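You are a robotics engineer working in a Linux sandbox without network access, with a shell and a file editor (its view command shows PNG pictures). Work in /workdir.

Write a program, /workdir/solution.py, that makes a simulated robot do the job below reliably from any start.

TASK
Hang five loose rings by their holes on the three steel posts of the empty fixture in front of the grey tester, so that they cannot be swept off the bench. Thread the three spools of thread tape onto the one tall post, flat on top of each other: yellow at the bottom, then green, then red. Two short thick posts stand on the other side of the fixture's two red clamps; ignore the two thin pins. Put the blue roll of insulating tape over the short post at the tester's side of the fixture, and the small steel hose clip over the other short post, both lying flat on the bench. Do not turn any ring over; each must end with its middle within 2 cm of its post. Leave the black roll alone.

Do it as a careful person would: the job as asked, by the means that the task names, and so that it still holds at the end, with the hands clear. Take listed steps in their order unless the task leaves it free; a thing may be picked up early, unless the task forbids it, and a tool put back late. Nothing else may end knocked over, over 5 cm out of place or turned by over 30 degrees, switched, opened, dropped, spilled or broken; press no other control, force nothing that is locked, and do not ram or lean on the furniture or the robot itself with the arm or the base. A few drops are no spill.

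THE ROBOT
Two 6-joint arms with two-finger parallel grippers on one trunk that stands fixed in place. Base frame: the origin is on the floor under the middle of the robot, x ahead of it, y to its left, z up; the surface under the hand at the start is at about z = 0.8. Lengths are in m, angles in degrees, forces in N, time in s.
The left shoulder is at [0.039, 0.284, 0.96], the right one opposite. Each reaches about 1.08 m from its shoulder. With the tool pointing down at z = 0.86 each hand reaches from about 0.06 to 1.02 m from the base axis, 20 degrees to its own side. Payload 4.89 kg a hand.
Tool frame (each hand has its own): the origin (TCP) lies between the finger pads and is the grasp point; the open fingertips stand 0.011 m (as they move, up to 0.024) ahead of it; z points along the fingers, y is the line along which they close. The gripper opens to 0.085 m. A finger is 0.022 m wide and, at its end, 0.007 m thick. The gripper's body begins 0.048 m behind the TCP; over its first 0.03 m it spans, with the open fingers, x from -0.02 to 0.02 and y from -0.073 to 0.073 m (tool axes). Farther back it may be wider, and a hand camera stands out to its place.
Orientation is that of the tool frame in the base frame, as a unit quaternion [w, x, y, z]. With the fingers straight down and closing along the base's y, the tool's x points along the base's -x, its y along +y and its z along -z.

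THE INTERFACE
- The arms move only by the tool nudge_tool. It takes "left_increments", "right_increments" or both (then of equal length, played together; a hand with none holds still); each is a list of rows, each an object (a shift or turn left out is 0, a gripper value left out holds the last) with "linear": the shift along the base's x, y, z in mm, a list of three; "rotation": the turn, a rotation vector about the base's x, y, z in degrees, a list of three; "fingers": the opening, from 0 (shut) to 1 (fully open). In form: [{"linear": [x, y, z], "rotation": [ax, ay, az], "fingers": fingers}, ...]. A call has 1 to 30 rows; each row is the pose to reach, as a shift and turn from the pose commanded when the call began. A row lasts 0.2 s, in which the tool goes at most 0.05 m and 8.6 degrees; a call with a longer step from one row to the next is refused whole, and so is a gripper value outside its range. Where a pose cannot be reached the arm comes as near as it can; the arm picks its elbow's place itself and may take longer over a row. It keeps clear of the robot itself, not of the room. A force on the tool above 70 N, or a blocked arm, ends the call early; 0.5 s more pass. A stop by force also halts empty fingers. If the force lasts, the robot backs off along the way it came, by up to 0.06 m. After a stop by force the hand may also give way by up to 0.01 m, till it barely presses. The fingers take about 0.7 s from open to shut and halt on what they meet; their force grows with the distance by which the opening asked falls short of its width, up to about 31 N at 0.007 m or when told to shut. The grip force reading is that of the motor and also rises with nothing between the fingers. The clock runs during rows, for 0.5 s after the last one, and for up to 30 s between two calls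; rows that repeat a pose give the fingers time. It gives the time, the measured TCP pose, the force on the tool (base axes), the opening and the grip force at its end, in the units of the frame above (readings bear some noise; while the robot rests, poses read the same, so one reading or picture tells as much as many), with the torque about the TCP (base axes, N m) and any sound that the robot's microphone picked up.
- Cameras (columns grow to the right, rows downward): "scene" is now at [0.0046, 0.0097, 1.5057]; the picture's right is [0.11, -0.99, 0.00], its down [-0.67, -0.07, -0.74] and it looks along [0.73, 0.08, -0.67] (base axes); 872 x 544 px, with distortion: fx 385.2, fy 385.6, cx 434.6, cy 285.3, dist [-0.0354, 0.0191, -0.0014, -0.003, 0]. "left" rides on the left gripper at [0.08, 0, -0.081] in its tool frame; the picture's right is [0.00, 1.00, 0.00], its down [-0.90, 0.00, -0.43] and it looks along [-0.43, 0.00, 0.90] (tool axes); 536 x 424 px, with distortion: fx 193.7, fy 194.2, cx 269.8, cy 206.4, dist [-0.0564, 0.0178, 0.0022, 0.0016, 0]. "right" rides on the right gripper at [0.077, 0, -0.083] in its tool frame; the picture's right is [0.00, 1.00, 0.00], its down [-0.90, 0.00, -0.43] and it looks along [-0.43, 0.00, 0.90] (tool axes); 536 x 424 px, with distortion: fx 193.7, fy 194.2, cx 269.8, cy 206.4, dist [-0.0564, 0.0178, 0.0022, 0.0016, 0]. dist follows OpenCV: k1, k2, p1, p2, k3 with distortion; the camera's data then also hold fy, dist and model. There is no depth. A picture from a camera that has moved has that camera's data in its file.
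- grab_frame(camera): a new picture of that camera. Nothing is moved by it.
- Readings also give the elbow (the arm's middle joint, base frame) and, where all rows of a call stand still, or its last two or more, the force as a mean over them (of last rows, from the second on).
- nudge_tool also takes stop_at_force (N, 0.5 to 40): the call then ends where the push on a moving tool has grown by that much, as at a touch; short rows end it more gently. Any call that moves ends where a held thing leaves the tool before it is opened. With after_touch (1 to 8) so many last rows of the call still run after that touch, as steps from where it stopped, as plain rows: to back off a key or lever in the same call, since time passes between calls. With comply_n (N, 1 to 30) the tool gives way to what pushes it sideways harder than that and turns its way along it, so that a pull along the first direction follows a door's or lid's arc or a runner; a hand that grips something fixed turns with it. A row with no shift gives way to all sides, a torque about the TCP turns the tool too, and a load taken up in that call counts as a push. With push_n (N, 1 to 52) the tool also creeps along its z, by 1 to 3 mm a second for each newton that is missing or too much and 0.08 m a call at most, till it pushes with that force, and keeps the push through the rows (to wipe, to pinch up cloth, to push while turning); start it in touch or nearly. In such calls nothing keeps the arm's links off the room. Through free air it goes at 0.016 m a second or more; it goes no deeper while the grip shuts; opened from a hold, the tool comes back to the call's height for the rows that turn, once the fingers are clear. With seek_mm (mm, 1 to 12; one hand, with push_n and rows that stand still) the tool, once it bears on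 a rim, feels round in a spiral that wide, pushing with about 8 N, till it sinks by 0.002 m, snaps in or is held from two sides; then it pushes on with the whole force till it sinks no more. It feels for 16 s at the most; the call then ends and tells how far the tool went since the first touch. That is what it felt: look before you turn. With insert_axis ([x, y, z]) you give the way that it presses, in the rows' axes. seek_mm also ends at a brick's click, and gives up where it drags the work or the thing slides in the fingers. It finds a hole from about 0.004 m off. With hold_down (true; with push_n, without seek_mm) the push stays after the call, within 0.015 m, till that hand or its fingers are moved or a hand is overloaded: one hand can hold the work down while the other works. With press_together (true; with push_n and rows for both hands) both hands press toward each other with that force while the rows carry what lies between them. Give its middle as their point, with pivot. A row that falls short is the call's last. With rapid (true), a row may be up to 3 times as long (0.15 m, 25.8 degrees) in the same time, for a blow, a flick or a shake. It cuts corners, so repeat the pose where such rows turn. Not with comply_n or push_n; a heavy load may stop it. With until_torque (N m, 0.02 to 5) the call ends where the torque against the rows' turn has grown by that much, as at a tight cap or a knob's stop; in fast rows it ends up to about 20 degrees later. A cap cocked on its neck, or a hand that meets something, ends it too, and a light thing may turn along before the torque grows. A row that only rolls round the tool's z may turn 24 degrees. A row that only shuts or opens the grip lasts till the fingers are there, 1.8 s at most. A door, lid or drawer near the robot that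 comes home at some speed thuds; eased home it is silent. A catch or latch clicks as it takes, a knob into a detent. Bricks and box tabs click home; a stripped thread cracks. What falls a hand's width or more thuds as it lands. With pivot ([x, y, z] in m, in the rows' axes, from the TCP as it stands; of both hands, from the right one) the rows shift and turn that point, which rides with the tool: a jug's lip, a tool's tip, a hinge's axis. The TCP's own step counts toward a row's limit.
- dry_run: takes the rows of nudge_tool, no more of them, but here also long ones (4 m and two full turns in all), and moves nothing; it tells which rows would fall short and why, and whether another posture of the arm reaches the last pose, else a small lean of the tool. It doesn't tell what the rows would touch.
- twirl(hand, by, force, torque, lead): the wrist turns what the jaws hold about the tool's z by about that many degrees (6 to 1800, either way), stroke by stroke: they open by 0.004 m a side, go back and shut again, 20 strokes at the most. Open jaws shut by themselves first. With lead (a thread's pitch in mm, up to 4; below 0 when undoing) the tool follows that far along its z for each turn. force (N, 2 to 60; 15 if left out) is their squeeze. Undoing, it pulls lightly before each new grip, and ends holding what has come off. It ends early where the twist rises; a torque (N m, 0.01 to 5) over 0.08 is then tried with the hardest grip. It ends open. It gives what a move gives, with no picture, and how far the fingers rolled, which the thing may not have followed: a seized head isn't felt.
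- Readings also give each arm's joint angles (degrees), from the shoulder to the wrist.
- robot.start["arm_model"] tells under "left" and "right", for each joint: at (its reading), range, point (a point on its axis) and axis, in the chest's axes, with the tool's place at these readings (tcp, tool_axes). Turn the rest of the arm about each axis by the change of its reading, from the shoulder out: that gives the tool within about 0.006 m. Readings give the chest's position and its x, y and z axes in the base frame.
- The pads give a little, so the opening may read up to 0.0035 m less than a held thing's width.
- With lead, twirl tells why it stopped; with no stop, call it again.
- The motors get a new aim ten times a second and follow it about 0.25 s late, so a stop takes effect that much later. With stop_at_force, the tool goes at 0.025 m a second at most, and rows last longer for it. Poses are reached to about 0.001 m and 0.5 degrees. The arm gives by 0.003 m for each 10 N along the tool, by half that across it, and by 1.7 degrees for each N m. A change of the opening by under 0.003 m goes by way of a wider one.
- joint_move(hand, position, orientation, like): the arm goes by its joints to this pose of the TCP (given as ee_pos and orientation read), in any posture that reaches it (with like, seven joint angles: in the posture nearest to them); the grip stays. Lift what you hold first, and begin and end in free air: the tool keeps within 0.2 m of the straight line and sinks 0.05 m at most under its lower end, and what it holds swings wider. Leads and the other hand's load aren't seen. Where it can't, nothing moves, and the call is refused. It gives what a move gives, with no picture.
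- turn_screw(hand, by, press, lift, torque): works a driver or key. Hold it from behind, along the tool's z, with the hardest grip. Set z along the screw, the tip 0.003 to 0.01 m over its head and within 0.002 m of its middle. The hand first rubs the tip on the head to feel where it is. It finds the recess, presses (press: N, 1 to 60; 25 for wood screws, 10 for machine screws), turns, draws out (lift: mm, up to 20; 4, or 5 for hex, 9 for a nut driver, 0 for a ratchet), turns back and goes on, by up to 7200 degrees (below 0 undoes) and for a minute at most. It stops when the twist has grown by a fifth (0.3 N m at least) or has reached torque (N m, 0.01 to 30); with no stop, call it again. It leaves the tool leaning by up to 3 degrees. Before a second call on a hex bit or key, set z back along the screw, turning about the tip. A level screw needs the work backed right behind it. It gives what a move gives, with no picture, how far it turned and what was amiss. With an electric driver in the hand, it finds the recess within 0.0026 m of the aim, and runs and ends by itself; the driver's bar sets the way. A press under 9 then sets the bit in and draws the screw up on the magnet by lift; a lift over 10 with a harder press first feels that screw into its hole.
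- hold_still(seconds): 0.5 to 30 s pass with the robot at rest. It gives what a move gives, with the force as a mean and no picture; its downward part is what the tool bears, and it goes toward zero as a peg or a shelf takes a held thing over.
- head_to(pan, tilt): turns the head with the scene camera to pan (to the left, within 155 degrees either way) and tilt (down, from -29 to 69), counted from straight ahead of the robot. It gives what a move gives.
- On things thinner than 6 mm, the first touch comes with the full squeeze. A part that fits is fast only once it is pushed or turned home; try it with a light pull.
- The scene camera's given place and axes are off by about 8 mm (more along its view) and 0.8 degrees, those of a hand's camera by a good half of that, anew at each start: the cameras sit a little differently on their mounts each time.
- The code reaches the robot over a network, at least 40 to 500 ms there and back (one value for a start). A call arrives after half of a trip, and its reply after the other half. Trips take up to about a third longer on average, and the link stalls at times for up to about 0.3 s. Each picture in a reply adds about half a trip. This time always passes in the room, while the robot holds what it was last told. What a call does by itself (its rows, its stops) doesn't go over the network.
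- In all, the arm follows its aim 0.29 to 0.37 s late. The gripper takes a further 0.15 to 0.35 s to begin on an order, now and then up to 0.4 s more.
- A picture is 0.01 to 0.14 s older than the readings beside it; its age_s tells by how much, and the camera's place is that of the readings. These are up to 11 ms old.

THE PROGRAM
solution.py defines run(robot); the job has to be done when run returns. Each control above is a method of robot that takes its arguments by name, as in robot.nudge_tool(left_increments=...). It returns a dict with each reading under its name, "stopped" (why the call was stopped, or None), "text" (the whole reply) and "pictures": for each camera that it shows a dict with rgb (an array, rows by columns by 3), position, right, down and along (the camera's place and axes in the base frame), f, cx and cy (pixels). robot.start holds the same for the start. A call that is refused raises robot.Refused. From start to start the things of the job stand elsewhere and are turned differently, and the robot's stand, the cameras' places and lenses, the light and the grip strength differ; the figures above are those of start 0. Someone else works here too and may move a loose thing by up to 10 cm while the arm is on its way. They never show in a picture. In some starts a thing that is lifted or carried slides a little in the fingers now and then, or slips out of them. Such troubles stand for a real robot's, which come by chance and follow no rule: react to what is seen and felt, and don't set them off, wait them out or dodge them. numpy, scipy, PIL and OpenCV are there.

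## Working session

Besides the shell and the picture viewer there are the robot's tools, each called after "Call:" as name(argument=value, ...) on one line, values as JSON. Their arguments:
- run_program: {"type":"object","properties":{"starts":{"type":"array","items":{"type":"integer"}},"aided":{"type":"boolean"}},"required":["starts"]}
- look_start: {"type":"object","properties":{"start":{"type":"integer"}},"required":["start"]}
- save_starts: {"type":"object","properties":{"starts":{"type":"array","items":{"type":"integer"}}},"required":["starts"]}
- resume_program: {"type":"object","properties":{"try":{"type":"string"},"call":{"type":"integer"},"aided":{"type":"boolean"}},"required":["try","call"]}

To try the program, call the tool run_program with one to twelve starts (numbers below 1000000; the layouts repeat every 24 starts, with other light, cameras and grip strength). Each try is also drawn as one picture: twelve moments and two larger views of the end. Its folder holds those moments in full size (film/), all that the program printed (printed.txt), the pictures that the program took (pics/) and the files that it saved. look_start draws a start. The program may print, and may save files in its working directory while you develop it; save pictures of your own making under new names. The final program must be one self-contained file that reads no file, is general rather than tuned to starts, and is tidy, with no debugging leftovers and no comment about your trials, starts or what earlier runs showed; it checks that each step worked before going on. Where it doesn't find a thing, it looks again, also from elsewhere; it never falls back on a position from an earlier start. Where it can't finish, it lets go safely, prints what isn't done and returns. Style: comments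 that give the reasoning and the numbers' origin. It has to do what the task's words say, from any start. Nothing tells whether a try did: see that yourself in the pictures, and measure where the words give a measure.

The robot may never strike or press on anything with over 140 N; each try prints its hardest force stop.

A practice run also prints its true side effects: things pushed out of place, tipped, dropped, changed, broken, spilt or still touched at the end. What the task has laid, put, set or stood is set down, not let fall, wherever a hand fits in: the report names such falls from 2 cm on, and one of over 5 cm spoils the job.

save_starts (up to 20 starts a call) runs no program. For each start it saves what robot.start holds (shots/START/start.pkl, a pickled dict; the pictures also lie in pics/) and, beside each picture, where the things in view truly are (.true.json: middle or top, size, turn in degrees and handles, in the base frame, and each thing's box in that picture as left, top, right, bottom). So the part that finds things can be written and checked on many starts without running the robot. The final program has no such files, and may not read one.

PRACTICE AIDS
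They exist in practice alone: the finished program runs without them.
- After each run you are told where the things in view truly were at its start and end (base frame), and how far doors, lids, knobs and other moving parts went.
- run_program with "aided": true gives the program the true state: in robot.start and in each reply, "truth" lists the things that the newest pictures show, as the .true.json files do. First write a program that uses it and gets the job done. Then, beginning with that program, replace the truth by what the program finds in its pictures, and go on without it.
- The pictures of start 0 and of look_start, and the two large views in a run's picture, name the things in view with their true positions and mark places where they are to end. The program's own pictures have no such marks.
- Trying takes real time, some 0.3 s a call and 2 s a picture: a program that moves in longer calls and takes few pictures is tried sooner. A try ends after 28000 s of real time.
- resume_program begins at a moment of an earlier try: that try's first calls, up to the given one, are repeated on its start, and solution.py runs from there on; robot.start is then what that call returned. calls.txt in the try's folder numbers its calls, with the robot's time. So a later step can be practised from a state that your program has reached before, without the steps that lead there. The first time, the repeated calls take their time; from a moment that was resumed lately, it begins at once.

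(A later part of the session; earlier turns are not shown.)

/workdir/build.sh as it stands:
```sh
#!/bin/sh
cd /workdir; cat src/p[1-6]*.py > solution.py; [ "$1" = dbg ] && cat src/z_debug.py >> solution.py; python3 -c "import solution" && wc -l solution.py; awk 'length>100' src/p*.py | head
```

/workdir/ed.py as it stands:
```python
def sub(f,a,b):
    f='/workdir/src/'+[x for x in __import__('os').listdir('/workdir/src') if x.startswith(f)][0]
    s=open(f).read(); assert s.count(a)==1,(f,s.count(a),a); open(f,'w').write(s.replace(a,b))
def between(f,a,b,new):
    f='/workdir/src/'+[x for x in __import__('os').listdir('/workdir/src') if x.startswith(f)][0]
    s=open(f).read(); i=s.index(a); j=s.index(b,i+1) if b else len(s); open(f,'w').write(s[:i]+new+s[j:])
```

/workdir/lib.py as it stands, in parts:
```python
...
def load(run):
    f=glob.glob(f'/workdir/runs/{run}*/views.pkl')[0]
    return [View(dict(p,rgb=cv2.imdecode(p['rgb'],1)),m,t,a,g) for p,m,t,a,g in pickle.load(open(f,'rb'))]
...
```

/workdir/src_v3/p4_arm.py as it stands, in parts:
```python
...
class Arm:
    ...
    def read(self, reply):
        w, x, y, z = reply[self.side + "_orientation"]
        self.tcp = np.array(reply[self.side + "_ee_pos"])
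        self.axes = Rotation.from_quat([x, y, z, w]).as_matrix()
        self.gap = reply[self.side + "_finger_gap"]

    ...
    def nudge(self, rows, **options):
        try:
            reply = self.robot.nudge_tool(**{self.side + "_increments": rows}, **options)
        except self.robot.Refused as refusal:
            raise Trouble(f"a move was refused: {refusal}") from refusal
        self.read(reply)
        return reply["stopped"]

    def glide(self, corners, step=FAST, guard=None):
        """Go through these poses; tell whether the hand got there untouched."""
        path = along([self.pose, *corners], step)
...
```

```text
truly, parts that move: loose switch pump inlet elbow turns from 0 (shut) to -90 (open) degrees: 0 at the start, 0 to 0 on the way, 0 at the end; loose switch pump outlet elbow turns from 0 (shut) to -90 (open) degrees: 0 at the start, 0 to 0 on the way, 0 at the end; loose bypass pump outlet elbow turns from 0 (shut) to -90 (open) degrees: 0 at the start, 0 to 0 on the way, 0 at the end; loose bypass pump inlet elbow turns from 0 (shut) to -90 (open) degrees: 0 at the start, 0 to 0 on the way, 0 at the end; test front clamp lever turns from 0 (shut) to 42 (open) degrees: 42 at the start, 42 to 42 on the way, 42 at the end; test front clamp arm turns from 0 (shut) to 80 (open) degrees: 80 at the start, 80 to 80 on the way, 80 at the end; test rear clamp arm turns from 0 (shut) to 80 (open) degrees: 80 at the start, 80 to 80 on the way, 80 at the end; test rear clamp lever turns from 0 (shut) to 42 (open) degrees: 42 at the start, 42 to 42 on the way, 42 at the end
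Trouble: the green spool left the fingers.
Trouble: the green spool left the fingers.
All five rings hang on their posts.

start 2407: the program ran to its end; ended at 617 s after 186 calls; force stops 0; side effects: none; picture: runs/017_start2407/film.png
truly, at the start (base frame, m): hose clip middle [0.514, -0.072, 0.804], turned -90.0 degrees; blue bench top top [0.91, 0.07, 0.8], turned -90.0 degrees; insulating tape middle [0.414, -0.153, 0.809], turned 104.0 degrees; thread tape spool middle [0.412, 0.081, 0.807], turned 79.0 degrees; thread tape spool middle [0.43, -0.009, 0.807], turned -170.0 degrees; thread tape spool middle [0.613, 0.027, 0.807], turned 80.0 degrees; pressure switch pump middle [0.714, -0.341, 0.847], turned -90.0 degrees; loose switch pump outlet elbow middle [0.653, -0.414, 0.851], turned to 0.0 degrees (shut 0.0, open -90.0); long brass hose barb middle [0.646, -0.443, 0.851], turned 90.0 degrees; red pump lead middle [0.789, -0.253, 0.806]; black pump lead middle [0.792, -0.247, 0.806]; loose switch pump inlet elbow middle [0.777, -0.414, 0.851], turned to 0.0 degrees (shut 0.0, open -90.0); insulating tape middle [0.433, 0.21, 0.809], turned -90.0 degrees; loose bypass pump outlet elbow middle [0.653, 0.321, 0.851], turned to 0.0 degrees (shut 0.0, open -90.0); long brass hose barb middle [0.784, -0.443, 0.851], turned 90.0 degrees; loose switch pump connector middle [0.823, -0.377, 0.807], turned -86.0 degrees
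truly, at the end (base frame, m): hose clip middle [0.767, -0.005, 0.804], turned -99.0 degrees; blue bench top top [0.91, 0.07, 0.8], turned -90.0 degrees; insulating tape middle [0.854, -0.003, 0.809], turned 135.0 degrees; thread tape spool middle [0.791, 0.148, 0.807], turned 79.0 degrees; thread tape spool middle [0.79, 0.147, 0.822], turned -170.0 degrees; thread tape spool middle [0.79, 0.147, 0.837], turned 80.0 degrees; red pump lead middle [0.477, 0.671, 0.806]; black pump lead middle [0.483, 0.675, 0.806]; bay five front clamp lever middle [0.41, 0.811, 0.857], turned to -0.0 degrees (shut 0.0, open 42.0); long brass hose barb middle [0.646, -0.443, 0.851], turned 90.0 degrees; bay five pump connector middle [0.59, 0.649, 0.807], turned -13.0 degrees; loose switch pump outlet elbow middle [0.653, -0.414, 0.851], turned to 0.0 degrees (shut 0.0, open -90.0); bay five front clamp arm middle [0.438, 0.811, 0.824], turned to 0.0 degrees (shut 0.0, open 80.0); pressure switch pump middle [0.492, 0.842, 0.847], turned 90.0 degrees; insulating tape middle [0.433, 0.21, 0.809], turned -90.0 degrees; loose bypass pump outlet elbow middle [0.653, 0.321, 0.851], turned to 0.0 degrees (shut 0.0, open -90.0)
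truly, parts that move: loose switch pump outlet elbow turns from 0 (shut) to -90 (open) degrees: 0 at the start, 0 to 0 on the way, 0 at the end; loose switch pump inlet elbow turns from 0 (shut) to -90 (open) degrees: 0 at the start, 0 to 0 on the way, 0 at the end; loose bypass pump outlet elbow turns from 0 (shut) to -90 (open) degrees: 0 at the start, 0 to 0 on the way, 0 at the end; test front clamp lever turns from 0 (shut) to 42 (open) degrees: 42 at the start, 42 to 42 on the way, 42 at the end; test front clamp arm turns from 0 (shut) to 80 (open) degrees: 80 at the start, 80 to 80 on the way, 80 at the end; loose bypass pump inlet elbow turns from 0 (shut) to -90 (open) degrees: 0 at the start, 0 to 0 on the way, 0 at the end; test rear clamp arm turns from 0 (shut) to 80 (open) degrees: 80 at the start, 80 to 80 on the way, 80 at the end; test rear clamp lever turns from 0 (shut) to 42 (open) degrees: 42 at the start, 42 to 42 on the way, 42 at the end
All five rings hang on their posts.

start 2408: the program ran to its end; ended at 604 s after 190 calls; force stops 0; side effects: none; picture: runs/017_start2408/film.png
truly, at the start (base frame, m): hose clip middle [0.619, 0.007, 0.804], turned -5.0 degrees; blue bench top top [0.86, 0.07, 0.8], turned -90.0 degrees; insulating tape middle [0.506, -0.077, 0.809], turned -152.0 degrees; thread tape spool middle [0.514, 0.225, 0.807], turned 93.0 degrees; thread tape spool middle [0.428, 0.109, 0.807], turned 148.0 degrees; thread tape spool middle [0.607, 0.175, 0.807], turned -140.0 degrees; loose bypass pump outlet elbow middle [0.603, 0.321, 0.851], turned to 0.0 degrees (shut 0.0, open -90.0); pressure switch pump middle [0.664, -0.341, 0.847], turned -90.0 degrees; loose bypass pump inlet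 elbow middle [0.727, 0.321, 0.851], turned to 0.0 degrees (shut 0.0, open -90.0); bypass pump middle [0.665, 0.405, 0.847], turned -90.0 degrees; loose switch pump outlet elbow middle [0.603, -0.414, 0.851], turned to 0.0 degrees (shut 0.0, open -90.0); insulating tape middle [0.52, 0.307, 0.809], turned -90.0 degrees; long brass hose barb middle [0.596, -0.443, 0.851], turned 90.0 degrees; red pump lead middle [0.739, -0.253, 0.806]; black pump lead middle [0.742, -0.247, 0.806]; test front clamp lever middle [0.645, 0.05, 0.851], turned to 42.0 degrees (shut 0.0, open 42.0)
truly, at the end (base frame, m): hose clip middle [0.719, -0.002, 0.804], turned -11.0 degrees; blue bench top top [0.86, 0.07, 0.8], turned -90.0 degrees; insulating tape middle [0.803, -0.003, 0.809], turned -122.0 degrees; thread tape spool middle [0.739, 0.147, 0.807], turned 94.0 degrees; thread tape spool middle [0.739, 0.147, 0.822], turned 147.0 degrees; thread tape spool middle [0.739, 0.147, 0.837], turned -141.0 degrees; red pump lead middle [0.427, 0.671, 0.806]; black pump lead middle [0.433, 0.675, 0.806]; long brass hose barb middle [0.596, -0.443, 0.851], turned 90.0 degrees; loose switch pump outlet elbow middle [0.603, -0.414, 0.851], turned to 0.0 degrees (shut 0.0, open -90.0); bay five pump connector middle [0.54, 0.649, 0.807], turned -13.0 degrees; bay five front clamp lever middle [0.36, 0.811, 0.857], turned to -0.0 degrees (shut 0.0, open 42.0); insulating tape middle [0.52, 0.307, 0.809], turned -90.0 degrees; loose bypass pump outlet elbow middle [0.603, 0.321, 0.851], turned to 0.0 degrees (shut 0.0, open -90.0); bay five front clamp arm middle [0.388, 0.811, 0.824], turned to 0.0 degrees (shut 0.0, open 80.0); pressure switch pump middle [0.442, 0.842, 0.847], turned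 90.0 degrees
truly, parts that move: loose bypass pump outlet elbow turns from 0 (shut) to -90 (open) degrees: 0 at the start, 0 to 0 on the way, 0 at the end; loose bypass pump inlet elbow turns from 0 (shut) to -90 (open) degrees: 0 at the start, 0 to 0 on the way, 0 at the end; loose switch pump outlet elbow turns from 0 (shut) to -90 (open) degrees: 0 at the start, 0 to 0 on the way, 0 at the end; test front clamp lever turns from 0 (shut) to 42 (open) degrees: 42 at the start, 42 to 42 on the way, 42 at the end; test front clamp arm turns from 0 (shut) to 80 (open) degrees: 80 at the start, 80 to 80 on the way, 80 at the end; test rear clamp arm turns from 0 (shut) to 80 (open) degrees: 80 at the start, 80 to 80 on the way, 80 at the end; test rear clamp lever turns from 0 (shut) to 42 (open) degrees: 42 at the start, 42 to 42 on the way, 42 at the end; pump run switch turns from -18 (shut) to 18 (open) degrees: -18 at the start, -18 to -18 on the way, -18 at the end
All five rings hang on their posts.

start 2409: the program ran to its end; ended at 691 s after 198 calls; force stops 0; side effects: none; picture: runs/017_start2409/film.png
truly, at the start (base frame, m): hose clip middle [0.62, -0.081, 0.804], turned 37.0 degrees; blue bench top top [0.91, 0.07, 0.8], turned -90.0 degrees; insulating tape middle [0.589, -0.268, 0.809], turned -31.0 degrees; thread tape spool middle [0.427, 0.003, 0.807], turned -4.0 degrees; thread tape spool middle [0.508, -0.071, 0.807], turned -127.0 degrees; thread tape spool middle [0.64, -0.018, 0.807], turned -90.0 degrees; pressure switch pump middle [0.714, -0.341, 0.847], turned -90.0 degrees; loose bypass pump outlet elbow middle [0.653, 0.321, 0.851], turned to 0.0 degrees (shut 0.0, open -90.0); loose switch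 pump outlet elbow middle [0.653, -0.414, 0.851], turned to 0.0 degrees (shut 0.0, open -90.0); long brass hose barb middle [0.646, -0.443, 0.851], turned 90.0 degrees; insulating tape middle [0.57, 0.142, 0.809], turned -90.0 degrees; red pump lead middle [0.789, -0.253, 0.806]; black pump lead middle [0.792, -0.247, 0.806]; loose switch pump inlet elbow middle [0.777, -0.414, 0.851], turned to 0.0 degrees (shut 0.0, open -90.0); bypass pump middle [0.715, 0.405, 0.847], turned -90.0 degrees; loose bypass pump inlet elbow middle [0.777, 0.321, 0.851], turned to 0.0 degrees (shut 0.0, open -90.0)
truly, at the end (base frame, m): hose clip middle [0.767, -0.006, 0.804], turned -100.0 degrees; blue bench top top [0.91, 0.07, 0.8], turned -90.0 degrees; insulating tape middle [0.855, -0.002, 0.809], turned -1.0 degrees; thread tape spool middle [0.789, 0.148, 0.807], turned -4.0 degrees; thread tape spool middle [0.789, 0.147, 0.822], turned -128.0 degrees; thread tape spool middle [0.791, 0.148, 0.837], turned -80.0 degrees; red pump lead middle [0.477, 0.671, 0.806]; black pump lead middle [0.483, 0.675, 0.806]; long brass hose barb middle [0.646, -0.443, 0.851], turned 90.0 degrees; bay five pump connector middle [0.59, 0.649, 0.807], turned -13.0 degrees; loose switch pump outlet elbow middle [0.653, -0.414, 0.851], turned to 0.0 degrees (shut 0.0, open -90.0); pressure switch pump middle [0.492, 0.842, 0.847], turned 90.0 degrees; loose bypass pump outlet elbow middle [0.653, 0.321, 0.851], turned to 0.0 degrees (shut 0.0, open -90.0); bay five rear clamp lever middle [0.574, 0.811, 0.857], turned to -0.0 degrees (shut 0.0, open 42.0)
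truly, parts that move: loose bypass pump outlet elbow turns from 0 (shut) to -90 (open) degrees: 0 at the start, 0 to 0 on the way, 0 at the end; loose switch pump outlet elbow turns from 0 (shut) to -90 (open) degrees: 0 at the start, 0 to 0 on the way, 0 at the end; loose switch pump inlet elbow turns from 0 (shut) to -90 (open) degrees: 0 at the start, 0 to 0 on the way, 0 at the end; loose bypass pump inlet elbow turns from 0 (shut) to -90 (open) degrees: 0 at the start, 0 to 0 on the way, 0 at the end; test front clamp lever turns from 0 (shut) to 42 (open) degrees: 42 at the start, 42 to 42 on the way, 42 at the end; test front clamp arm turns from 0 (shut) to 80 (open) degrees: 80 at the start, 80 to 80 on the way, 80 at the end; test rear clamp arm turns from 0 (shut) to 80 (open) degrees: 80 at the start, 80 to 80 on the way, 80 at the end; test rear clamp lever turns from 0 (shut) to 42 (open) degrees: 42 at the start, 42 to 42 on the way, 42 at the end
Trouble: the left hand touched something on its way.
Trouble: the red spool left the fingers.
All five rings hang on their posts.

start 2410: the program ran to its end; ended at 672 s after 205 calls; force stops 0; side effects: none; picture: runs/017_start2410/film.png
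truly, at the start (base frame, m): hose clip middle [0.563, -0.122, 0.804], turned -90.0 degrees; blue bench top top [0.96, 0.02, 0.8], turned -90.0 degrees; insulating tape middle [0.502, -0.269, 0.809], turned 148.0 degrees; thread tape spool middle [0.478, 0.031, 0.807], turned 172.0 degrees; thread tape spool middle [0.442, -0.056, 0.807], turned 77.0 degrees; thread tape spool middle [0.552, 0.0, 0.807], turned -90.0 degrees; loose bypass pump outlet elbow middle [0.703, 0.271, 0.851], turned to 0.0 degrees (shut 0.0, open -90.0); insulating tape middle [0.482, 0.16, 0.809], turned -90.0 degrees; bypass pump middle [0.765, 0.355, 0.847], turned -90.0 degrees; loose bypass pump inlet elbow middle [0.827, 0.271, 0.851], turned to 0.0 degrees (shut 0.0, open -90.0); test front clamp lever middle [0.745, 0.0, 0.851], turned to 42.0 degrees (shut 0.0, open 42.0); loose switch pump outlet elbow middle [0.703, -0.464, 0.851], turned to 0.0 degrees (shut 0.0, open -90.0); pressure switch pump middle [0.764, -0.391, 0.847], turned -90.0 degrees; test front clamp arm middle [0.787, 0.0, 0.845], turned to 80.0 degrees (shut 0.0, open 80.0); long brass hose barb middle [0.696, -0.493, 0.851], turned 90.0 degrees; loose bypass pump connector middle [0.873, 0.308, 0.807], turned -86.0 degrees
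truly, at the end (base frame, m): hose clip middle [0.817, -0.056, 0.804], turned -100.0 degrees; blue bench top top [0.96, 0.02, 0.8], turned -90.0 degrees; insulating tape middle [0.904, -0.053, 0.809], turned 168.0 degrees; thread tape spool middle [0.839, 0.098, 0.807], turned 172.0 degrees; thread tape spool middle [0.839, 0.097, 0.822], turned 77.0 degrees; thread tape spool middle [0.84, 0.097, 0.837], turned -90.0 degrees; red pump lead middle [0.527, 0.621, 0.806]; bay five front clamp lever middle [0.46, 0.761, 0.857], turned to -0.0 degrees (shut 0.0, open 42.0); black pump lead middle [0.533, 0.625, 0.806]; bay five front clamp arm middle [0.488, 0.761, 0.824], turned to 0.0 degrees (shut 0.0, open 80.0); pressure switch pump middle [0.542, 0.792, 0.847], turned 90.0 degrees; bay five pump connector middle [0.64, 0.599, 0.807], turned -13.0 degrees; long brass hose barb middle [0.696, -0.493, 0.851], turned 90.0 degrees; loose switch pump outlet elbow middle [0.703, -0.464, 0.851], turned to 0.0 degrees (shut 0.0, open -90.0); bay five rear clamp lever middle [0.624, 0.761, 0.857], turned to -0.0 degrees (shut 0.0, open 42.0); bay five rear clamp arm middle [0.597, 0.761, 0.824], turned to 0.0 degrees (shut 0.0, open 80.0)
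truly, parts that move: loose bypass pump outlet elbow turns from 0 (shut) to -90 (open) degrees: 0 at the start, 0 to 0 on the way, 0 at the end; loose bypass pump inlet elbow turns from 0 (shut) to -90 (open) degrees: 0 at the start, 0 to 0 on the way, 0 at the end; test front clamp lever turns from 0 (shut) to 42 (open) degrees: 42 at the start, 42 to 42 on the way, 42 at the end; loose switch pump outlet elbow turns from 0 (shut) to -90 (open) degrees: 0 at the start, 0 to 0 on the way, 0 at the end; test front clamp arm turns from 0 (shut) to 80 (open) degrees: 80 at the start, 80 to 80 on the way, 80 at the end; test rear clamp arm turns from 0 (shut) to 80 (open) degrees: 80 at the start, 80 to 80 on the way, 80 at the end; test rear clamp lever turns from 0 (shut) to 42 (open) degrees: 42 at the start, 42 to 42 on the way, 42 at the end; voltage dial turns from 0 (shut) to 240 (open) degrees: 0 at the start, 0 to 0 on the way, 0 at the end
Trouble: the hose clip is no longer between the fingers.
Trouble: the hose clip left the fingers.
All five rings hang on their posts.

start 2411: the program ran to its end; ended at 661 s after 185 calls; force stops 0; side effects: none; picture: runs/017_start2411/film.png
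truly, at the start (base frame, m): hose clip middle [0.719, -0.044, 0.804], turned -49.0 degrees; blue bench top top [0.91, 0.07, 0.8], turned -90.0 degrees; insulating tape middle [0.532, -0.117, 0.809], turned -6.0 degrees; thread tape spool middle [0.503, 0.072, 0.807], turned -80.0 degrees; thread tape spool middle [0.616, -0.085, 0.807], turned -91.0 degrees; thread tape spool middle [0.673, 0.023, 0.807], turned -108.0 degrees; loose bypass pump outlet elbow middle [0.653, 0.321, 0.851], turned to 0.0 degrees (shut 0.0, open -90.0); pressure switch pump middle [0.714, -0.341, 0.847], turned -90.0 degrees; loose bypass pump inlet elbow middle [0.777, 0.321, 0.851], turned to 0.0 degrees (shut 0.0, open -90.0); bypass pump middle [0.715, 0.405, 0.847], turned -90.0 degrees; loose switch pump outlet elbow middle [0.653, -0.414, 0.851], turned to 0.0 degrees (shut 0.0, open -90.0); red pump lead middle [0.789, -0.253, 0.806]; black pump lead middle [0.792, -0.247, 0.806]; insulating tape middle [0.57, 0.16, 0.809], turned -90.0 degrees; long brass hose barb middle [0.646, -0.443, 0.851], turned 90.0 degrees; loose switch pump inlet elbow middle [0.777, -0.414, 0.851], turned to 0.0 degrees (shut 0.0, open -90.0)
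truly, at the end (base frame, m): hose clip middle [0.766, -0.006, 0.804], turned -101.0 degrees; blue bench top top [0.91, 0.07, 0.8], turned -90.0 degrees; insulating tape middle [0.853, -0.002, 0.809], turned 24.0 degrees; thread tape spool middle [0.789, 0.147, 0.807], turned -79.0 degrees; thread tape spool middle [0.789, 0.146, 0.822], turned -89.0 degrees; thread tape spool middle [0.789, 0.15, 0.837], turned -106.0 degrees; red pump lead middle [0.477, 0.671, 0.806]; black pump lead middle [0.483, 0.675, 0.806]; bay five front clamp lever middle [0.41, 0.811, 0.857], turned to -0.0 degrees (shut 0.0, open 42.0); long brass hose barb middle [0.646, -0.443, 0.851], turned 90.0 degrees; bay five pump connector middle [0.59, 0.649, 0.807], turned -13.0 degrees; loose switch pump outlet elbow middle [0.653, -0.414, 0.851], turned to 0.0 degrees (shut 0.0, open -90.0); bay five front clamp arm middle [0.438, 0.811, 0.824], turned to 0.0 degrees (shut 0.0, open 80.0); pressure switch pump middle [0.492, 0.842, 0.847], turned 90.0 degrees; loose bypass pump outlet elbow middle [0.653, 0.321, 0.851], turned to 0.0 degrees (shut 0.0, open -90.0); bay five rear clamp lever middle [0.574, 0.811, 0.857], turned to -0.0 degrees (shut 0.0, open 42.0)
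truly, parts that move: loose bypass pump outlet elbow turns from 0 (shut) to -90 (open) degrees: 0 at the start, 0 to 0 on the way, 0 at the end; loose bypass pump inlet elbow turns from 0 (shut) to -90 (open) degrees: 0 at the start, 0 to 0 on the way, 0 at the end; loose switch pump outlet elbow turns from 0 (shut) to -90 (open) degrees: 0 at the start, 0 to 0 on the way, 0 at the end; loose switch pump inlet elbow turns from 0 (shut) to -90 (open) degrees: 0 at the start, 0 to 0 on the way, 0 at the end; test front clamp lever turns from 0 (shut) to 42 (open) degrees: 42 at the start, 42 to 42 on the way, 42 at the end; test front clamp arm turns from 0 (shut) to 80 (open) degrees: 80 at the start, 80 to 80 on the way, 80 at the end; test rear clamp arm turns from 0 (shut) to 80 (open) degrees: 80 at the start, 80 to 80 on the way, 80 at the end; test rear clamp lever turns from 0 (shut) to 42 (open) degrees: 42 at the start, 42 to 42 on the way, 42 at the end
All five rings hang on their posts.
```

```bash
cd /workdir/runs/017_start2409 && ls . film | head -30; ls pics | head -100 | tr '\n' ' '; echo; head -3 calls.txt | cut -c1-300; grep -n -iE "stop|touch|force" calls.txt | cut -c1-260 | head -30
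```

```text
.:
calls.txt
film
film.png
pics
printed.txt
solution.py

film:
00_0s.png
01_29s.png
02_52s.png
03_76s.png
04_111s.png
05_176s.png
06_210s.png
07_266s.png
08_346s.png
09_459s.png
10_578s.png
11_691s.png
000_left.json 000_left.png 000_right.json 000_right.png 000_scene.json 000_scene.png 004_left.json 004_left.png 006_left.json 006_left.png 009_left.json 009_left.png 011_left.json 011_left.png 015_right.json 015_right.png 018_right.json 018_right.png 020_right.json 020_right.png 023_right.json 023_right.png 043_right.json 043_right.png 046_right.json 046_right.png 048_right.json 048_right.png 051_right.json 051_right.png 058_left.json 058_left.png 060_left.json 060_left.png 063_left.json 063_left.png 065_left.json 065_left.png 072_left.json 072_left.png 075_left.json 075_left.png 083_left.json 083_left.png 094_left.json 094_left.png 097_left.json 097_left.png 105_left.json 105_left.png 107_left.json 107_left.png 114_left.json 114_left.png 125_left.json 125_left.png 127_left.json 127_left.png 133_left.json 133_left.png 135_left.json 135_left.png 144_left.json 144_left.png 149_left.json 149_left.png 153_left.json 153_left.png 159_left.json 159_left.png 168_left.json 168_left.png 171_left.json 171_left.png 178_right.json 178_right.png 181_right.json 181_right.png 187_right.json 187_right.png 196_right.json 196_right.png 198_right.json 198_right.png 203_right.json 203_right.png 205_right.json 205_right.png 210_right.json 210_right.png 220_right.json 220_right.png 223_right.json 223_right.png 226_left.json 226_left.png 229_left.json 229_left.png 232_right.json 232_right.png 
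1 4.7 s nudge_tool
2 7.0 s nudge_tool
3 7.1 s grab_frame
```

```bash
cd /workdir/runs/017_start2409 && sed -n '100,148p' calls.txt | tr '\n' ';'; echo; python3 - <<'E'
import json,glob,numpy as np
for f in sorted(glob.glob('pics/*_left.json')):
    n=int(f[5:8])
    if 120<n<175:
        d=json.load(open(f)); print(n,{k:(np.round(v,3).tolist() if isinstance(v,(list,float)) else v) for k,v in d.items() if k in('position','along','t','right')})
E
python3 - <<'E'
from PIL import Image
ims=[Image.open('/workdir/runs/017_start2409/pics/%03d_left.png'%n) for n in (133,135,144,149,153,159)]
o=Image.new('RGB',(536*3,424*2))
for i,m in enumerate(ims): o.paste(m,(536*(i%3),424*(i//3)))
o.save('/workdir/o.png')
E
```

```text
100 346.2 s nudge_tool;101 347.4 s nudge_tool;102 347.6 s grab_frame;103 354.3 s nudge_tool;104 354.6 s grab_frame;105 356.9 s nudge_tool;106 358.1 s nudge_tool;107 366.0 s nudge_tool;108 373.1 s nudge_tool;109 374.7 s nudge_tool;110 377.6 s nudge_tool;111 378.8 s nudge_tool;112 379.0 s grab_frame;113 404.2 s nudge_tool;114 408.2 s nudge_tool;115 409.4 s nudge_tool;116 409.6 s grab_frame;117 435.0 s nudge_tool;118 440.6 s nudge_tool;119 440.7 s grab_frame;120 442.5 s nudge_tool;121 446.1 s nudge_tool;122 458.4 s nudge_tool;123 459.6 s nudge_tool;124 459.8 s grab_frame;125 461.2 s nudge_tool;126 465.2 s nudge_tool;127 468.5 s nudge_tool;128 469.9 s nudge_tool;129 473.1 s nudge_tool;130 476.1 s nudge_tool;131 477.5 s nudge_tool;132 478.9 s nudge_tool;133 479.1 s grab_frame;134 485.4 s nudge_tool;135 485.6 s grab_frame;136 487.8 s nudge_tool;137 493.5 s nudge_tool;138 498.5 s nudge_tool;139 502.5 s nudge_tool;140 507.3 s nudge_tool;141 508.7 s nudge_tool;142 508.9 s grab_frame;143 515.8 s nudge_tool;144 515.9 s grab_frame;145 517.7 s nudge_tool;146 518.9 s nudge_tool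;147 529.4 s nudge_tool;148 538.3 s nudge_tool;
125 {'position': [0.717, 0.123, 1.014], 'right': [-0.341, 0.94, 0.002], 'along': [0.407, 0.149, -0.901]}
127 {'position': [0.816, 0.222, 1.014], 'right': [0.941, -0.338, -0.002], 'along': [-0.149, -0.408, -0.901]}
133 {'position': [0.654, 0.058, 0.959], 'right': [0.986, -0.17, 0.0], 'along': [-0.072, -0.423, -0.903]}
135 {'position': [0.653, 0.058, 0.906], 'right': [0.986, -0.17, 0.0], 'along': [-0.072, -0.423, -0.903]}
144 {'position': [0.813, -0.005, 0.959], 'right': [0.986, -0.169, 0.0], 'along': [-0.072, -0.424, -0.903]}
149 {'position': [0.653, -0.133, 0.953], 'right': [-0.866, 0.501, -0.001], 'along': [0.254, 0.439, -0.862]}
153 {'position': [0.684, -0.08, 0.9], 'right': [-0.866, 0.501, -0.001], 'along': [0.254, 0.438, -0.862]}
159 {'position': [0.745, 0.072, 0.963], 'right': [-0.866, 0.501, -0.001], 'along': [0.255, 0.438, -0.862]}
168 {'position': [0.717, 0.124, 1.015], 'right': [-0.343, 0.939, 0.005], 'along': [0.4, 0.15, -0.904]}
171 {'position': [0.815, 0.222, 1.014], 'right': [0.94, -0.34, 0.001], 'along': [-0.146, -0.407, -0.901]}
```

View /workdir/o.png

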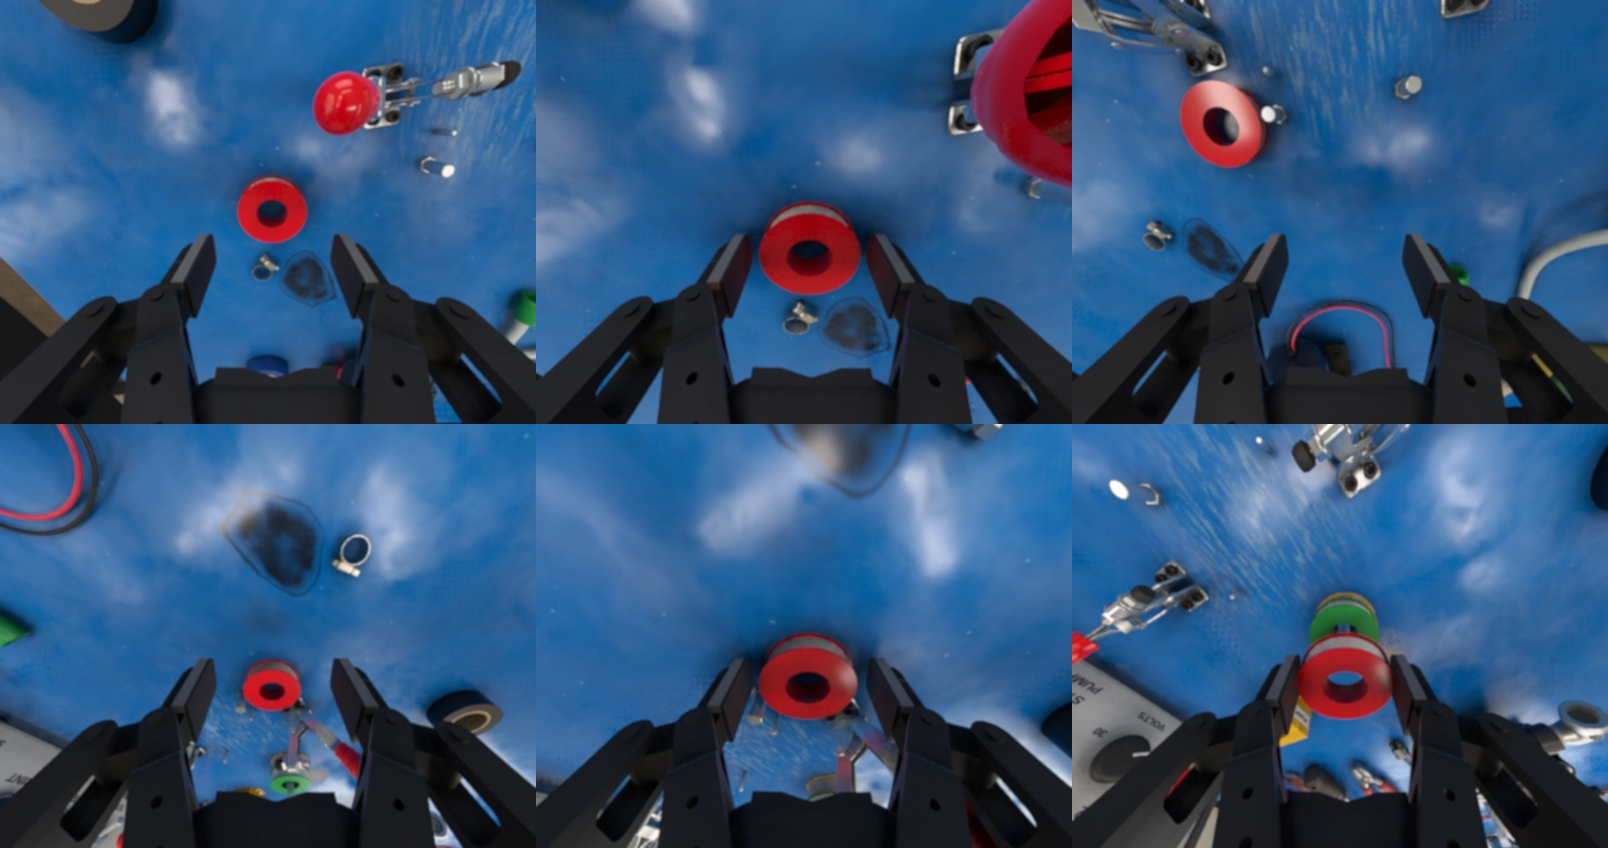

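```bash
cd /workdir && cp solution.py solution_v4.py && rm -rf src_v4 && cp -r src src_v4 && cat > solution.py <<'E'
def run(robot):
    s = robot.start
    print({k: s[k] for k in s if k.startswith("left_") or k in ("t", "stopped")})
    robot.grab_frame(camera="left")
    robot.grab_frame(camera="scene")
E
```

```text
(no output)
```

Call:
resume_program(try="017_start2409", call=107)

```text
start 2409: the program ran to its end; ended at 364 s after 2 calls; force stops 0; side effects: none; picture: runs/018_start2409/film.png
truly, at the start (base frame, m): hose clip middle [0.62, -0.081, 0.804], turned 37.0 degrees; blue bench top top [0.91, 0.07, 0.8], turned -90.0 degrees; insulating tape middle [0.589, -0.268, 0.809], turned -31.0 degrees; thread tape spool middle [0.427, 0.003, 0.807], turned -4.0 degrees; thread tape spool middle [0.508, -0.071, 0.807], turned -127.0 degrees; thread tape spool middle [0.64, -0.018, 0.807], turned -90.0 degrees; pressure switch pump middle [0.714, -0.341, 0.847], turned -90.0 degrees; loose bypass pump outlet elbow middle [0.653, 0.321, 0.851], turned to 0.0 degrees (shut 0.0, open -90.0); loose switch pump outlet elbow middle [0.653, -0.414, 0.851], turned to 0.0 degrees (shut 0.0, open -90.0); long brass hose barb middle [0.646, -0.443, 0.851], turned 90.0 degrees; insulating tape middle [0.57, 0.142, 0.809], turned -90.0 degrees; red pump lead middle [0.789, -0.253, 0.806]; black pump lead middle [0.792, -0.247, 0.806]; loose switch pump inlet elbow middle [0.777, -0.414, 0.851], turned to 0.0 degrees (shut 0.0, open -90.0); bypass pump middle [0.715, 0.405, 0.847], turned -90.0 degrees; loose bypass pump inlet elbow middle [0.777, 0.321, 0.851], turned to 0.0 degrees (shut 0.0, open -90.0)
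truly, at the end (base frame, m): hose clip middle [0.62, -0.081, 0.804], turned 37.0 degrees; blue bench top top [0.91, 0.07, 0.8], turned -90.0 degrees; insulating tape middle [0.589, -0.268, 0.809], turned -31.0 degrees; thread tape spool middle [0.789, 0.148, 0.807], turned -4.0 degrees; thread tape spool middle [0.79, 0.148, 0.822], turned -128.0 degrees; thread tape spool middle [0.727, -0.006, 0.807], turned -80.0 degrees; test front clamp arm middle [0.737, 0.05, 0.845], turned to 80.0 degrees (shut 0.0, open 80.0); test front clamp lever middle [0.695, 0.05, 0.851], turned to 42.0 degrees (shut 0.0, open 42.0); test rear clamp arm middle [0.883, 0.05, 0.845], turned to 80.0 degrees (shut 0.0, open 80.0); test rear clamp lever middle [0.925, 0.05, 0.851], turned to 42.0 degrees (shut 0.0, open 42.0); insulating tape middle [0.57, 0.142, 0.809], turned -90.0 degrees; green suction coupling middle [0.895, -0.182, 0.811], turned 4.0 degrees; black pump lead middle [0.792, -0.247, 0.806]; red pump lead middle [0.789, -0.253, 0.806]; print button middle [1.031, -0.05, 0.868], slid to -0.0 (shut 0.0, open 0.002); suction hose middle [0.952, -0.207, 0.813]
truly, parts that move: loose bypass pump outlet elbow turns from 0 (shut) to -90 (open) degrees: 0 at the start, 0 to 0 on the way, 0 at the end; loose switch pump outlet elbow turns from 0 (shut) to -90 (open) degrees: 0 at the start, 0 to 0 on the way, 0 at the end; loose switch pump inlet elbow turns from 0 (shut) to -90 (open) degrees: 0 at the start, 0 to 0 on the way, 0 at the end; loose bypass pump inlet elbow turns from 0 (shut) to -90 (open) degrees: 0 at the start, 0 to 0 on the way, 0 at the end; test front clamp lever turns from 0 (shut) to 42 (open) degrees: 42 at the start, 42 to 42 on the way, 42 at the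 end; test front clamp arm turns from 0 (shut) to 80 (open) degrees: 80 at the start, 80 to 80 on the way, 80 at the end; test rear clamp arm turns from 0 (shut) to 80 (open) degrees: 80 at the start, 80 to 80 on the way, 80 at the end; test rear clamp lever turns from 0 (shut) to 42 (open) degrees: 42 at the start, 42 to 42 on the way, 42 at the end
{'stopped': 'stopped in row 14 (left hand): the held thing left the tool; the commanded pose is now the measured one', 't': 363.5, 'left_ee_pos': [0.7331, 0.0113, 0.8953], 'left_orientation': [0.004, 0.766, 0.643, -0.001], 'left_ft_force': [0.3, 0.5, 0.3], 'left_ft_torque': [0.0, 0.05, 0.0], 'left_finger_gap': 0.0472, 'left_grasp_force': 0.1, 'left_joint angles': [21.4, 45.3, 0.0, 62.9, 108.5, 89.7, -78.6], 'left_elbow': [0.3378, 0.3037, 1.2605]}
```

```bash
cd /workdir && python3 - <<'E'
from ed import *
sub('p4', '''        self.read(reply)
        return reply["stopped"]
''', '''        self.read(reply)
        if reply["stopped"] and self.load:  # fingers that have lost their ring need time to shut
            self.read(self.robot.hold_still(seconds=0.5))
        return reply["stopped"]
''')
E
./build.sh; diff solution.py solution_v4.py; md5sum solution.py
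```

```text
1387 solution.py
705,706d704
<         if reply["stopped"] and self.load:  # fingers that have lost their ring need time to shut
<             self.read(self.robot.hold_still(seconds=0.5))
47773567477b1f72ea1bed9ad83e3dd0  solution.py
```

Call:
run_program(starts=[2412,2413,2414,2415,2416,2417,2418,2419,2420,2421,2422,2423])

```text
start 2412: the program ran to its end; ended at 583 s after 188 calls; force stops 0; side effects: none; picture: runs/019_start2412/film.png
truly, at the start (base frame, m): hose clip middle [0.572, 0.03, 0.804], turned 157.0 degrees; blue bench top top [0.86, 0.12, 0.8], turned -90.0 degrees; insulating tape middle [0.469, -0.119, 0.809], turned 41.0 degrees; thread tape spool middle [0.394, 0.161, 0.807], turned 125.0 degrees; thread tape spool middle [0.422, 0.03, 0.807], turned 162.0 degrees; thread tape spool middle [0.561, 0.13, 0.807], turned 139.0 degrees; loose bypass pump outlet elbow middle [0.603, 0.371, 0.851], turned to 0.0 degrees (shut 0.0, open -90.0); loose bypass pump inlet elbow middle [0.727, 0.371, 0.851], turned to 0.0 degrees (shut 0.0, open -90.0); bypass pump middle [0.665, 0.455, 0.847], turned -90.0 degrees; insulating tape middle [0.407, 0.26, 0.809], turned -90.0 degrees; test front clamp lever middle [0.645, 0.1, 0.851], turned to 42.0 degrees (shut 0.0, open 42.0); test front clamp arm middle [0.687, 0.1, 0.845], turned to 80.0 degrees (shut 0.0, open 80.0); pressure switch pump middle [0.664, -0.291, 0.847], turned -90.0 degrees; loose bypass pump connector middle [0.773, 0.408, 0.807], turned -86.0 degrees; loose switch pump outlet elbow middle [0.603, -0.364, 0.851], turned to 0.0 degrees (shut 0.0, open -90.0); black pump lead middle [0.742, -0.197, 0.806]
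truly, at the end (base frame, m): hose clip middle [0.717, 0.044, 0.804], turned -100.0 degrees; blue bench top top [0.86, 0.12, 0.8], turned -90.0 degrees; insulating tape middle [0.804, 0.047, 0.809], turned 72.0 degrees; thread tape spool middle [0.739, 0.198, 0.807], turned 126.0 degrees; thread tape spool middle [0.739, 0.197, 0.822], turned 162.0 degrees; thread tape spool middle [0.739, 0.197, 0.837], turned 139.0 degrees; red pump lead middle [0.427, 0.721, 0.806]; black pump lead middle [0.433, 0.725, 0.806]; long brass hose barb middle [0.596, -0.393, 0.851], turned 90.0 degrees; loose bypass pump outlet elbow middle [0.603, 0.371, 0.851], turned to 0.0 degrees (shut 0.0, open -90.0); loose switch pump outlet elbow middle [0.603, -0.364, 0.851], turned to 0.0 degrees (shut 0.0, open -90.0); bay five pump connector middle [0.54, 0.699, 0.807], turned -13.0 degrees; insulating tape middle [0.407, 0.26, 0.809], turned -90.0 degrees; bypass pump middle [0.665, 0.455, 0.847], turned -90.0 degrees
truly, parts that move: loose bypass pump outlet elbow turns from 0 (shut) to -90 (open) degrees: 0 at the start, 0 to 0 on the way, 0 at the end; loose bypass pump inlet elbow turns from 0 (shut) to -90 (open) degrees: 0 at the start, 0 to 0 on the way, 0 at the end; test front clamp lever turns from 0 (shut) to 42 (open) degrees: 42 at the start, 42 to 42 on the way, 42 at the end; test front clamp arm turns from 0 (shut) to 80 (open) degrees: 80 at the start, 80 to 80 on the way, 80 at the end; loose switch pump outlet elbow turns from 0 (shut) to -90 (open) degrees: 0 at the start, 0 to 0 on the way, 0 at the end; test rear clamp arm turns from 0 (shut) to 80 (open) degrees: 80 at the start, 80 to 80 on the way, 80 at the end; test rear clamp lever turns from 0 (shut)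 to 42 (open) degrees: 42 at the start, 42 to 42 on the way, 42 at the end; pump run switch turns from -18 (shut) to 18 (open) degrees: -18 at the start, -18 to -18 on the way, -18 at the end
All five rings hang on their posts.

start 2413: the program ran to its end; ended at 675 s after 204 calls; force stops 0; side effects: none; picture: runs/019_start2413/film.png
truly, at the start (base frame, m): hose clip middle [0.65, 0.056, 0.804], turned 92.0 degrees; blue bench top top [0.86, 0.12, 0.8], turned -90.0 degrees; insulating tape middle [0.547, -0.004, 0.809], turned -133.0 degrees; thread tape spool middle [0.421, 0.286, 0.807], turned 154.0 degrees; thread tape spool middle [0.429, 0.167, 0.807], turned 13.0 degrees; thread tape spool middle [0.569, 0.268, 0.807], turned -26.0 degrees; bypass pump middle [0.665, 0.455, 0.847], turned -90.0 degrees; test front clamp lever middle [0.645, 0.1, 0.851], turned to 42.0 degrees (shut 0.0, open 42.0); loose bypass pump outlet elbow middle [0.603, 0.371, 0.851], turned to 0.0 degrees (shut 0.0, open -90.0); loose bypass pump inlet elbow middle [0.727, 0.371, 0.851], turned to 0.0 degrees (shut 0.0, open -90.0); test front clamp arm middle [0.687, 0.1, 0.845], turned to 80.0 degrees (shut 0.0, open 80.0); red pump lead middle [0.739, 0.532, 0.806]; black pump lead middle [0.742, 0.538, 0.806]; insulating tape middle [0.52, 0.383, 0.809], turned -90.0 degrees; loose bypass pump connector middle [0.773, 0.408, 0.807], turned -86.0 degrees; pressure switch pump middle [0.664, -0.291, 0.847], turned -90.0 degrees
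truly, at the end (base frame, m): hose clip middle [0.717, 0.044, 0.804], turned -100.0 degrees; blue bench top top [0.86, 0.12, 0.8], turned -90.0 degrees; insulating tape middle [0.805, 0.047, 0.809], turned -103.0 degrees; thread tape spool middle [0.74, 0.197, 0.807], turned 153.0 degrees; thread tape spool middle [0.739, 0.196, 0.822], turned 12.0 degrees; thread tape spool middle [0.74, 0.199, 0.837], turned -23.0 degrees; insulating tape middle [0.52, 0.383, 0.809], turned -90.0 degrees; red pump lead middle [0.427, 0.721, 0.806]; black pump lead middle [0.433, 0.725, 0.806]; long brass hose barb middle [0.596, -0.393, 0.851], turned 90.0 degrees; loose bypass pump outlet elbow middle [0.603, 0.371, 0.851], turned to 0.0 degrees (shut 0.0, open -90.0); loose switch pump outlet elbow middle [0.603, -0.364, 0.851], turned to 0.0 degrees (shut 0.0, open -90.0); bay five pump connector middle [0.54, 0.699, 0.807], turned -13.0 degrees; bypass pump middle [0.665, 0.455, 0.847], turned -90.0 degrees
truly, parts that move: test front clamp lever turns from 0 (shut) to 42 (open) degrees: 42 at the start, 42 to 42 on the way, 42 at the end; loose bypass pump outlet elbow turns from 0 (shut) to -90 (open) degrees: 0 at the start, 0 to 0 on the way, 0 at the end; loose bypass pump inlet elbow turns from 0 (shut) to -90 (open) degrees: 0 at the start, 0 to 0 on the way, 0 at the end; test front clamp arm turns from 0 (shut) to 80 (open) degrees: 80 at the start, 80 to 80 on the way, 80 at the end; loose switch pump outlet elbow turns from 0 (shut) to -90 (open) degrees: 0 at the start, 0 to 0 on the way, 0 at the end; test rear clamp arm turns from 0 (shut) to 80 (open) degrees: 80 at the start, 80 to 80 on the way, 80 at the end; test rear clamp lever turns from 0 (shut) to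 42 (open) degrees: 42 at the start, 42 to 42 on the way, 42 at the end; vacuum gauge needle turns from -122 (shut) to 122 (open) degrees: -120 at the start, -120 to -120 on the way, -120 at the end
Trouble: the red spool is no longer between the fingers.
All five rings hang on their posts.

start 2414: the program ran to its end; ended at 627 s after 187 calls; force stops 0; side effects: none; picture: runs/019_start2414/film.png
truly, at the start (base frame, m): hose clip middle [0.672, -0.071, 0.804], turned 28.0 degrees; blue bench top top [0.91, 0.02, 0.8], turned -90.0 degrees; insulating tape middle [0.577, -0.199, 0.809], turned -146.0 degrees; thread tape spool middle [0.449, 0.041, 0.807], turned -93.0 degrees; thread tape spool middle [0.466, -0.102, 0.807], turned -136.0 degrees; thread tape spool middle [0.637, 0.003, 0.807], turned -41.0 degrees; pressure switch pump middle [0.714, -0.391, 0.847], turned -90.0 degrees; loose switch pump outlet elbow middle [0.653, -0.464, 0.851], turned to 0.0 degrees (shut 0.0, open -90.0); long brass hose barb middle [0.646, -0.493, 0.851], turned 90.0 degrees; red pump lead middle [0.789, -0.303, 0.806]; black pump lead middle [0.792, -0.297, 0.806]; loose switch pump inlet elbow middle [0.777, -0.464, 0.851], turned to 0.0 degrees (shut 0.0, open -90.0); insulating tape middle [0.57, 0.19, 0.809], turned -90.0 degrees; long brass hose barb middle [0.784, -0.493, 0.851], turned 90.0 degrees; loose bypass pump outlet elbow middle [0.653, 0.271, 0.851], turned to 0.0 degrees (shut 0.0, open -90.0); loose switch pump connector middle [0.823, -0.427, 0.807], turned -86.0 degrees
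truly, at the end (base frame, m): hose clip middle [0.767, -0.056, 0.804], turned -101.0 degrees; blue bench top top [0.91, 0.02, 0.8], turned -90.0 degrees; insulating tape middle [0.854, -0.052, 0.809], turned -115.0 degrees; thread tape spool middle [0.789, 0.098, 0.807], turned -93.0 degrees; thread tape spool middle [0.79, 0.098, 0.822], turned -136.0 degrees; thread tape spool middle [0.789, 0.098, 0.837], turned -40.0 degrees; red pump lead middle [0.477, 0.621, 0.806]; black pump lead middle [0.483, 0.625, 0.806]; bay five front clamp lever middle [0.41, 0.761, 0.857], turned to -0.0 degrees (shut 0.0, open 42.0); bay five front clamp arm middle [0.438, 0.761, 0.824], turned to 0.0 degrees (shut 0.0, open 80.0); long brass hose barb middle [0.646, -0.493, 0.851], turned 90.0 degrees; bay five pump connector middle [0.59, 0.599, 0.807], turned -13.0 degrees; loose switch pump outlet elbow middle [0.653, -0.464, 0.851], turned to 0.0 degrees (shut 0.0, open -90.0); pressure switch pump middle [0.492, 0.792, 0.847], turned 90.0 degrees; bay five rear clamp lever middle [0.574, 0.761, 0.857], turned to -0.0 degrees (shut 0.0, open 42.0); bay five rear clamp arm middle [0.547, 0.761, 0.824], turned to 0.0 degrees (shut 0.0, open 80.0)
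truly, parts that move: loose switch pump outlet elbow turns from 0 (shut) to -90 (open) degrees: 0 at the start, 0 to 0 on the way, 0 at the end; loose switch pump inlet elbow turns from 0 (shut) to -90 (open) degrees: 0 at the start, 0 to 0 on the way, 0 at the end; loose bypass pump outlet elbow turns from 0 (shut) to -90 (open) degrees: 0 at the start, 0 to 0 on the way, 0 at the end; test front clamp lever turns from 0 (shut) to 42 (open) degrees: 42 at the start, 42 to 42 on the way, 42 at the end; test front clamp arm turns from 0 (shut) to 80 (open) degrees: 80 at the start, 80 to 80 on the way, 80 at the end; loose bypass pump inlet elbow turns from 0 (shut) to -90 (open) degrees: 0 at the start, 0 to 0 on the way, 0 at the end; test rear clamp arm turns from 0 (shut) to 80 (open) degrees: 80 at the start, 80 to 80 on the way, 80 at the end; test rear clamp lever turns from 0 (shut) to 42 (open) degrees: 42 at the start, 42 to 42 on the way, 42 at the end
All five rings hang on their posts.

start 2415: the program ran to its end; ended at 619 s after 192 calls; force stops 0; side effects: none; picture: runs/019_start2415/film.png
truly, at the start (base frame, m): hose clip middle [0.586, 0.025, 0.804], turned 140.0 degrees; blue bench top top [0.86, 0.07, 0.8], turned -90.0 degrees; insulating tape middle [0.494, -0.087, 0.809], turned 23.0 degrees; thread tape spool middle [0.437, 0.217, 0.807], turned 64.0 degrees; thread tape spool middle [0.394, 0.112, 0.807], turned -92.0 degrees; thread tape spool middle [0.58, 0.165, 0.807], turned -114.0 degrees; bypass pump middle [0.665, 0.405, 0.847], turned -90.0 degrees; loose bypass pump inlet elbow middle [0.727, 0.321, 0.851], turned to 0.0 degrees (shut 0.0, open -90.0); loose bypass pump outlet elbow middle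 [0.603, 0.321, 0.851], turned to 0.0 degrees (shut 0.0, open -90.0); test front clamp lever middle [0.645, 0.05, 0.851], turned to 42.0 degrees (shut 0.0, open 42.0); red pump lead middle [0.739, 0.482, 0.806]; black pump lead middle [0.742, 0.488, 0.806]; test front clamp arm middle [0.687, 0.05, 0.845], turned to 80.0 degrees (shut 0.0, open 80.0); loose bypass pump connector middle [0.773, 0.358, 0.807], turned -86.0 degrees; pressure switch pump middle [0.664, -0.341, 0.847], turned -90.0 degrees; pliers middle [0.844, 0.449, 0.808], turned -94.0 degrees
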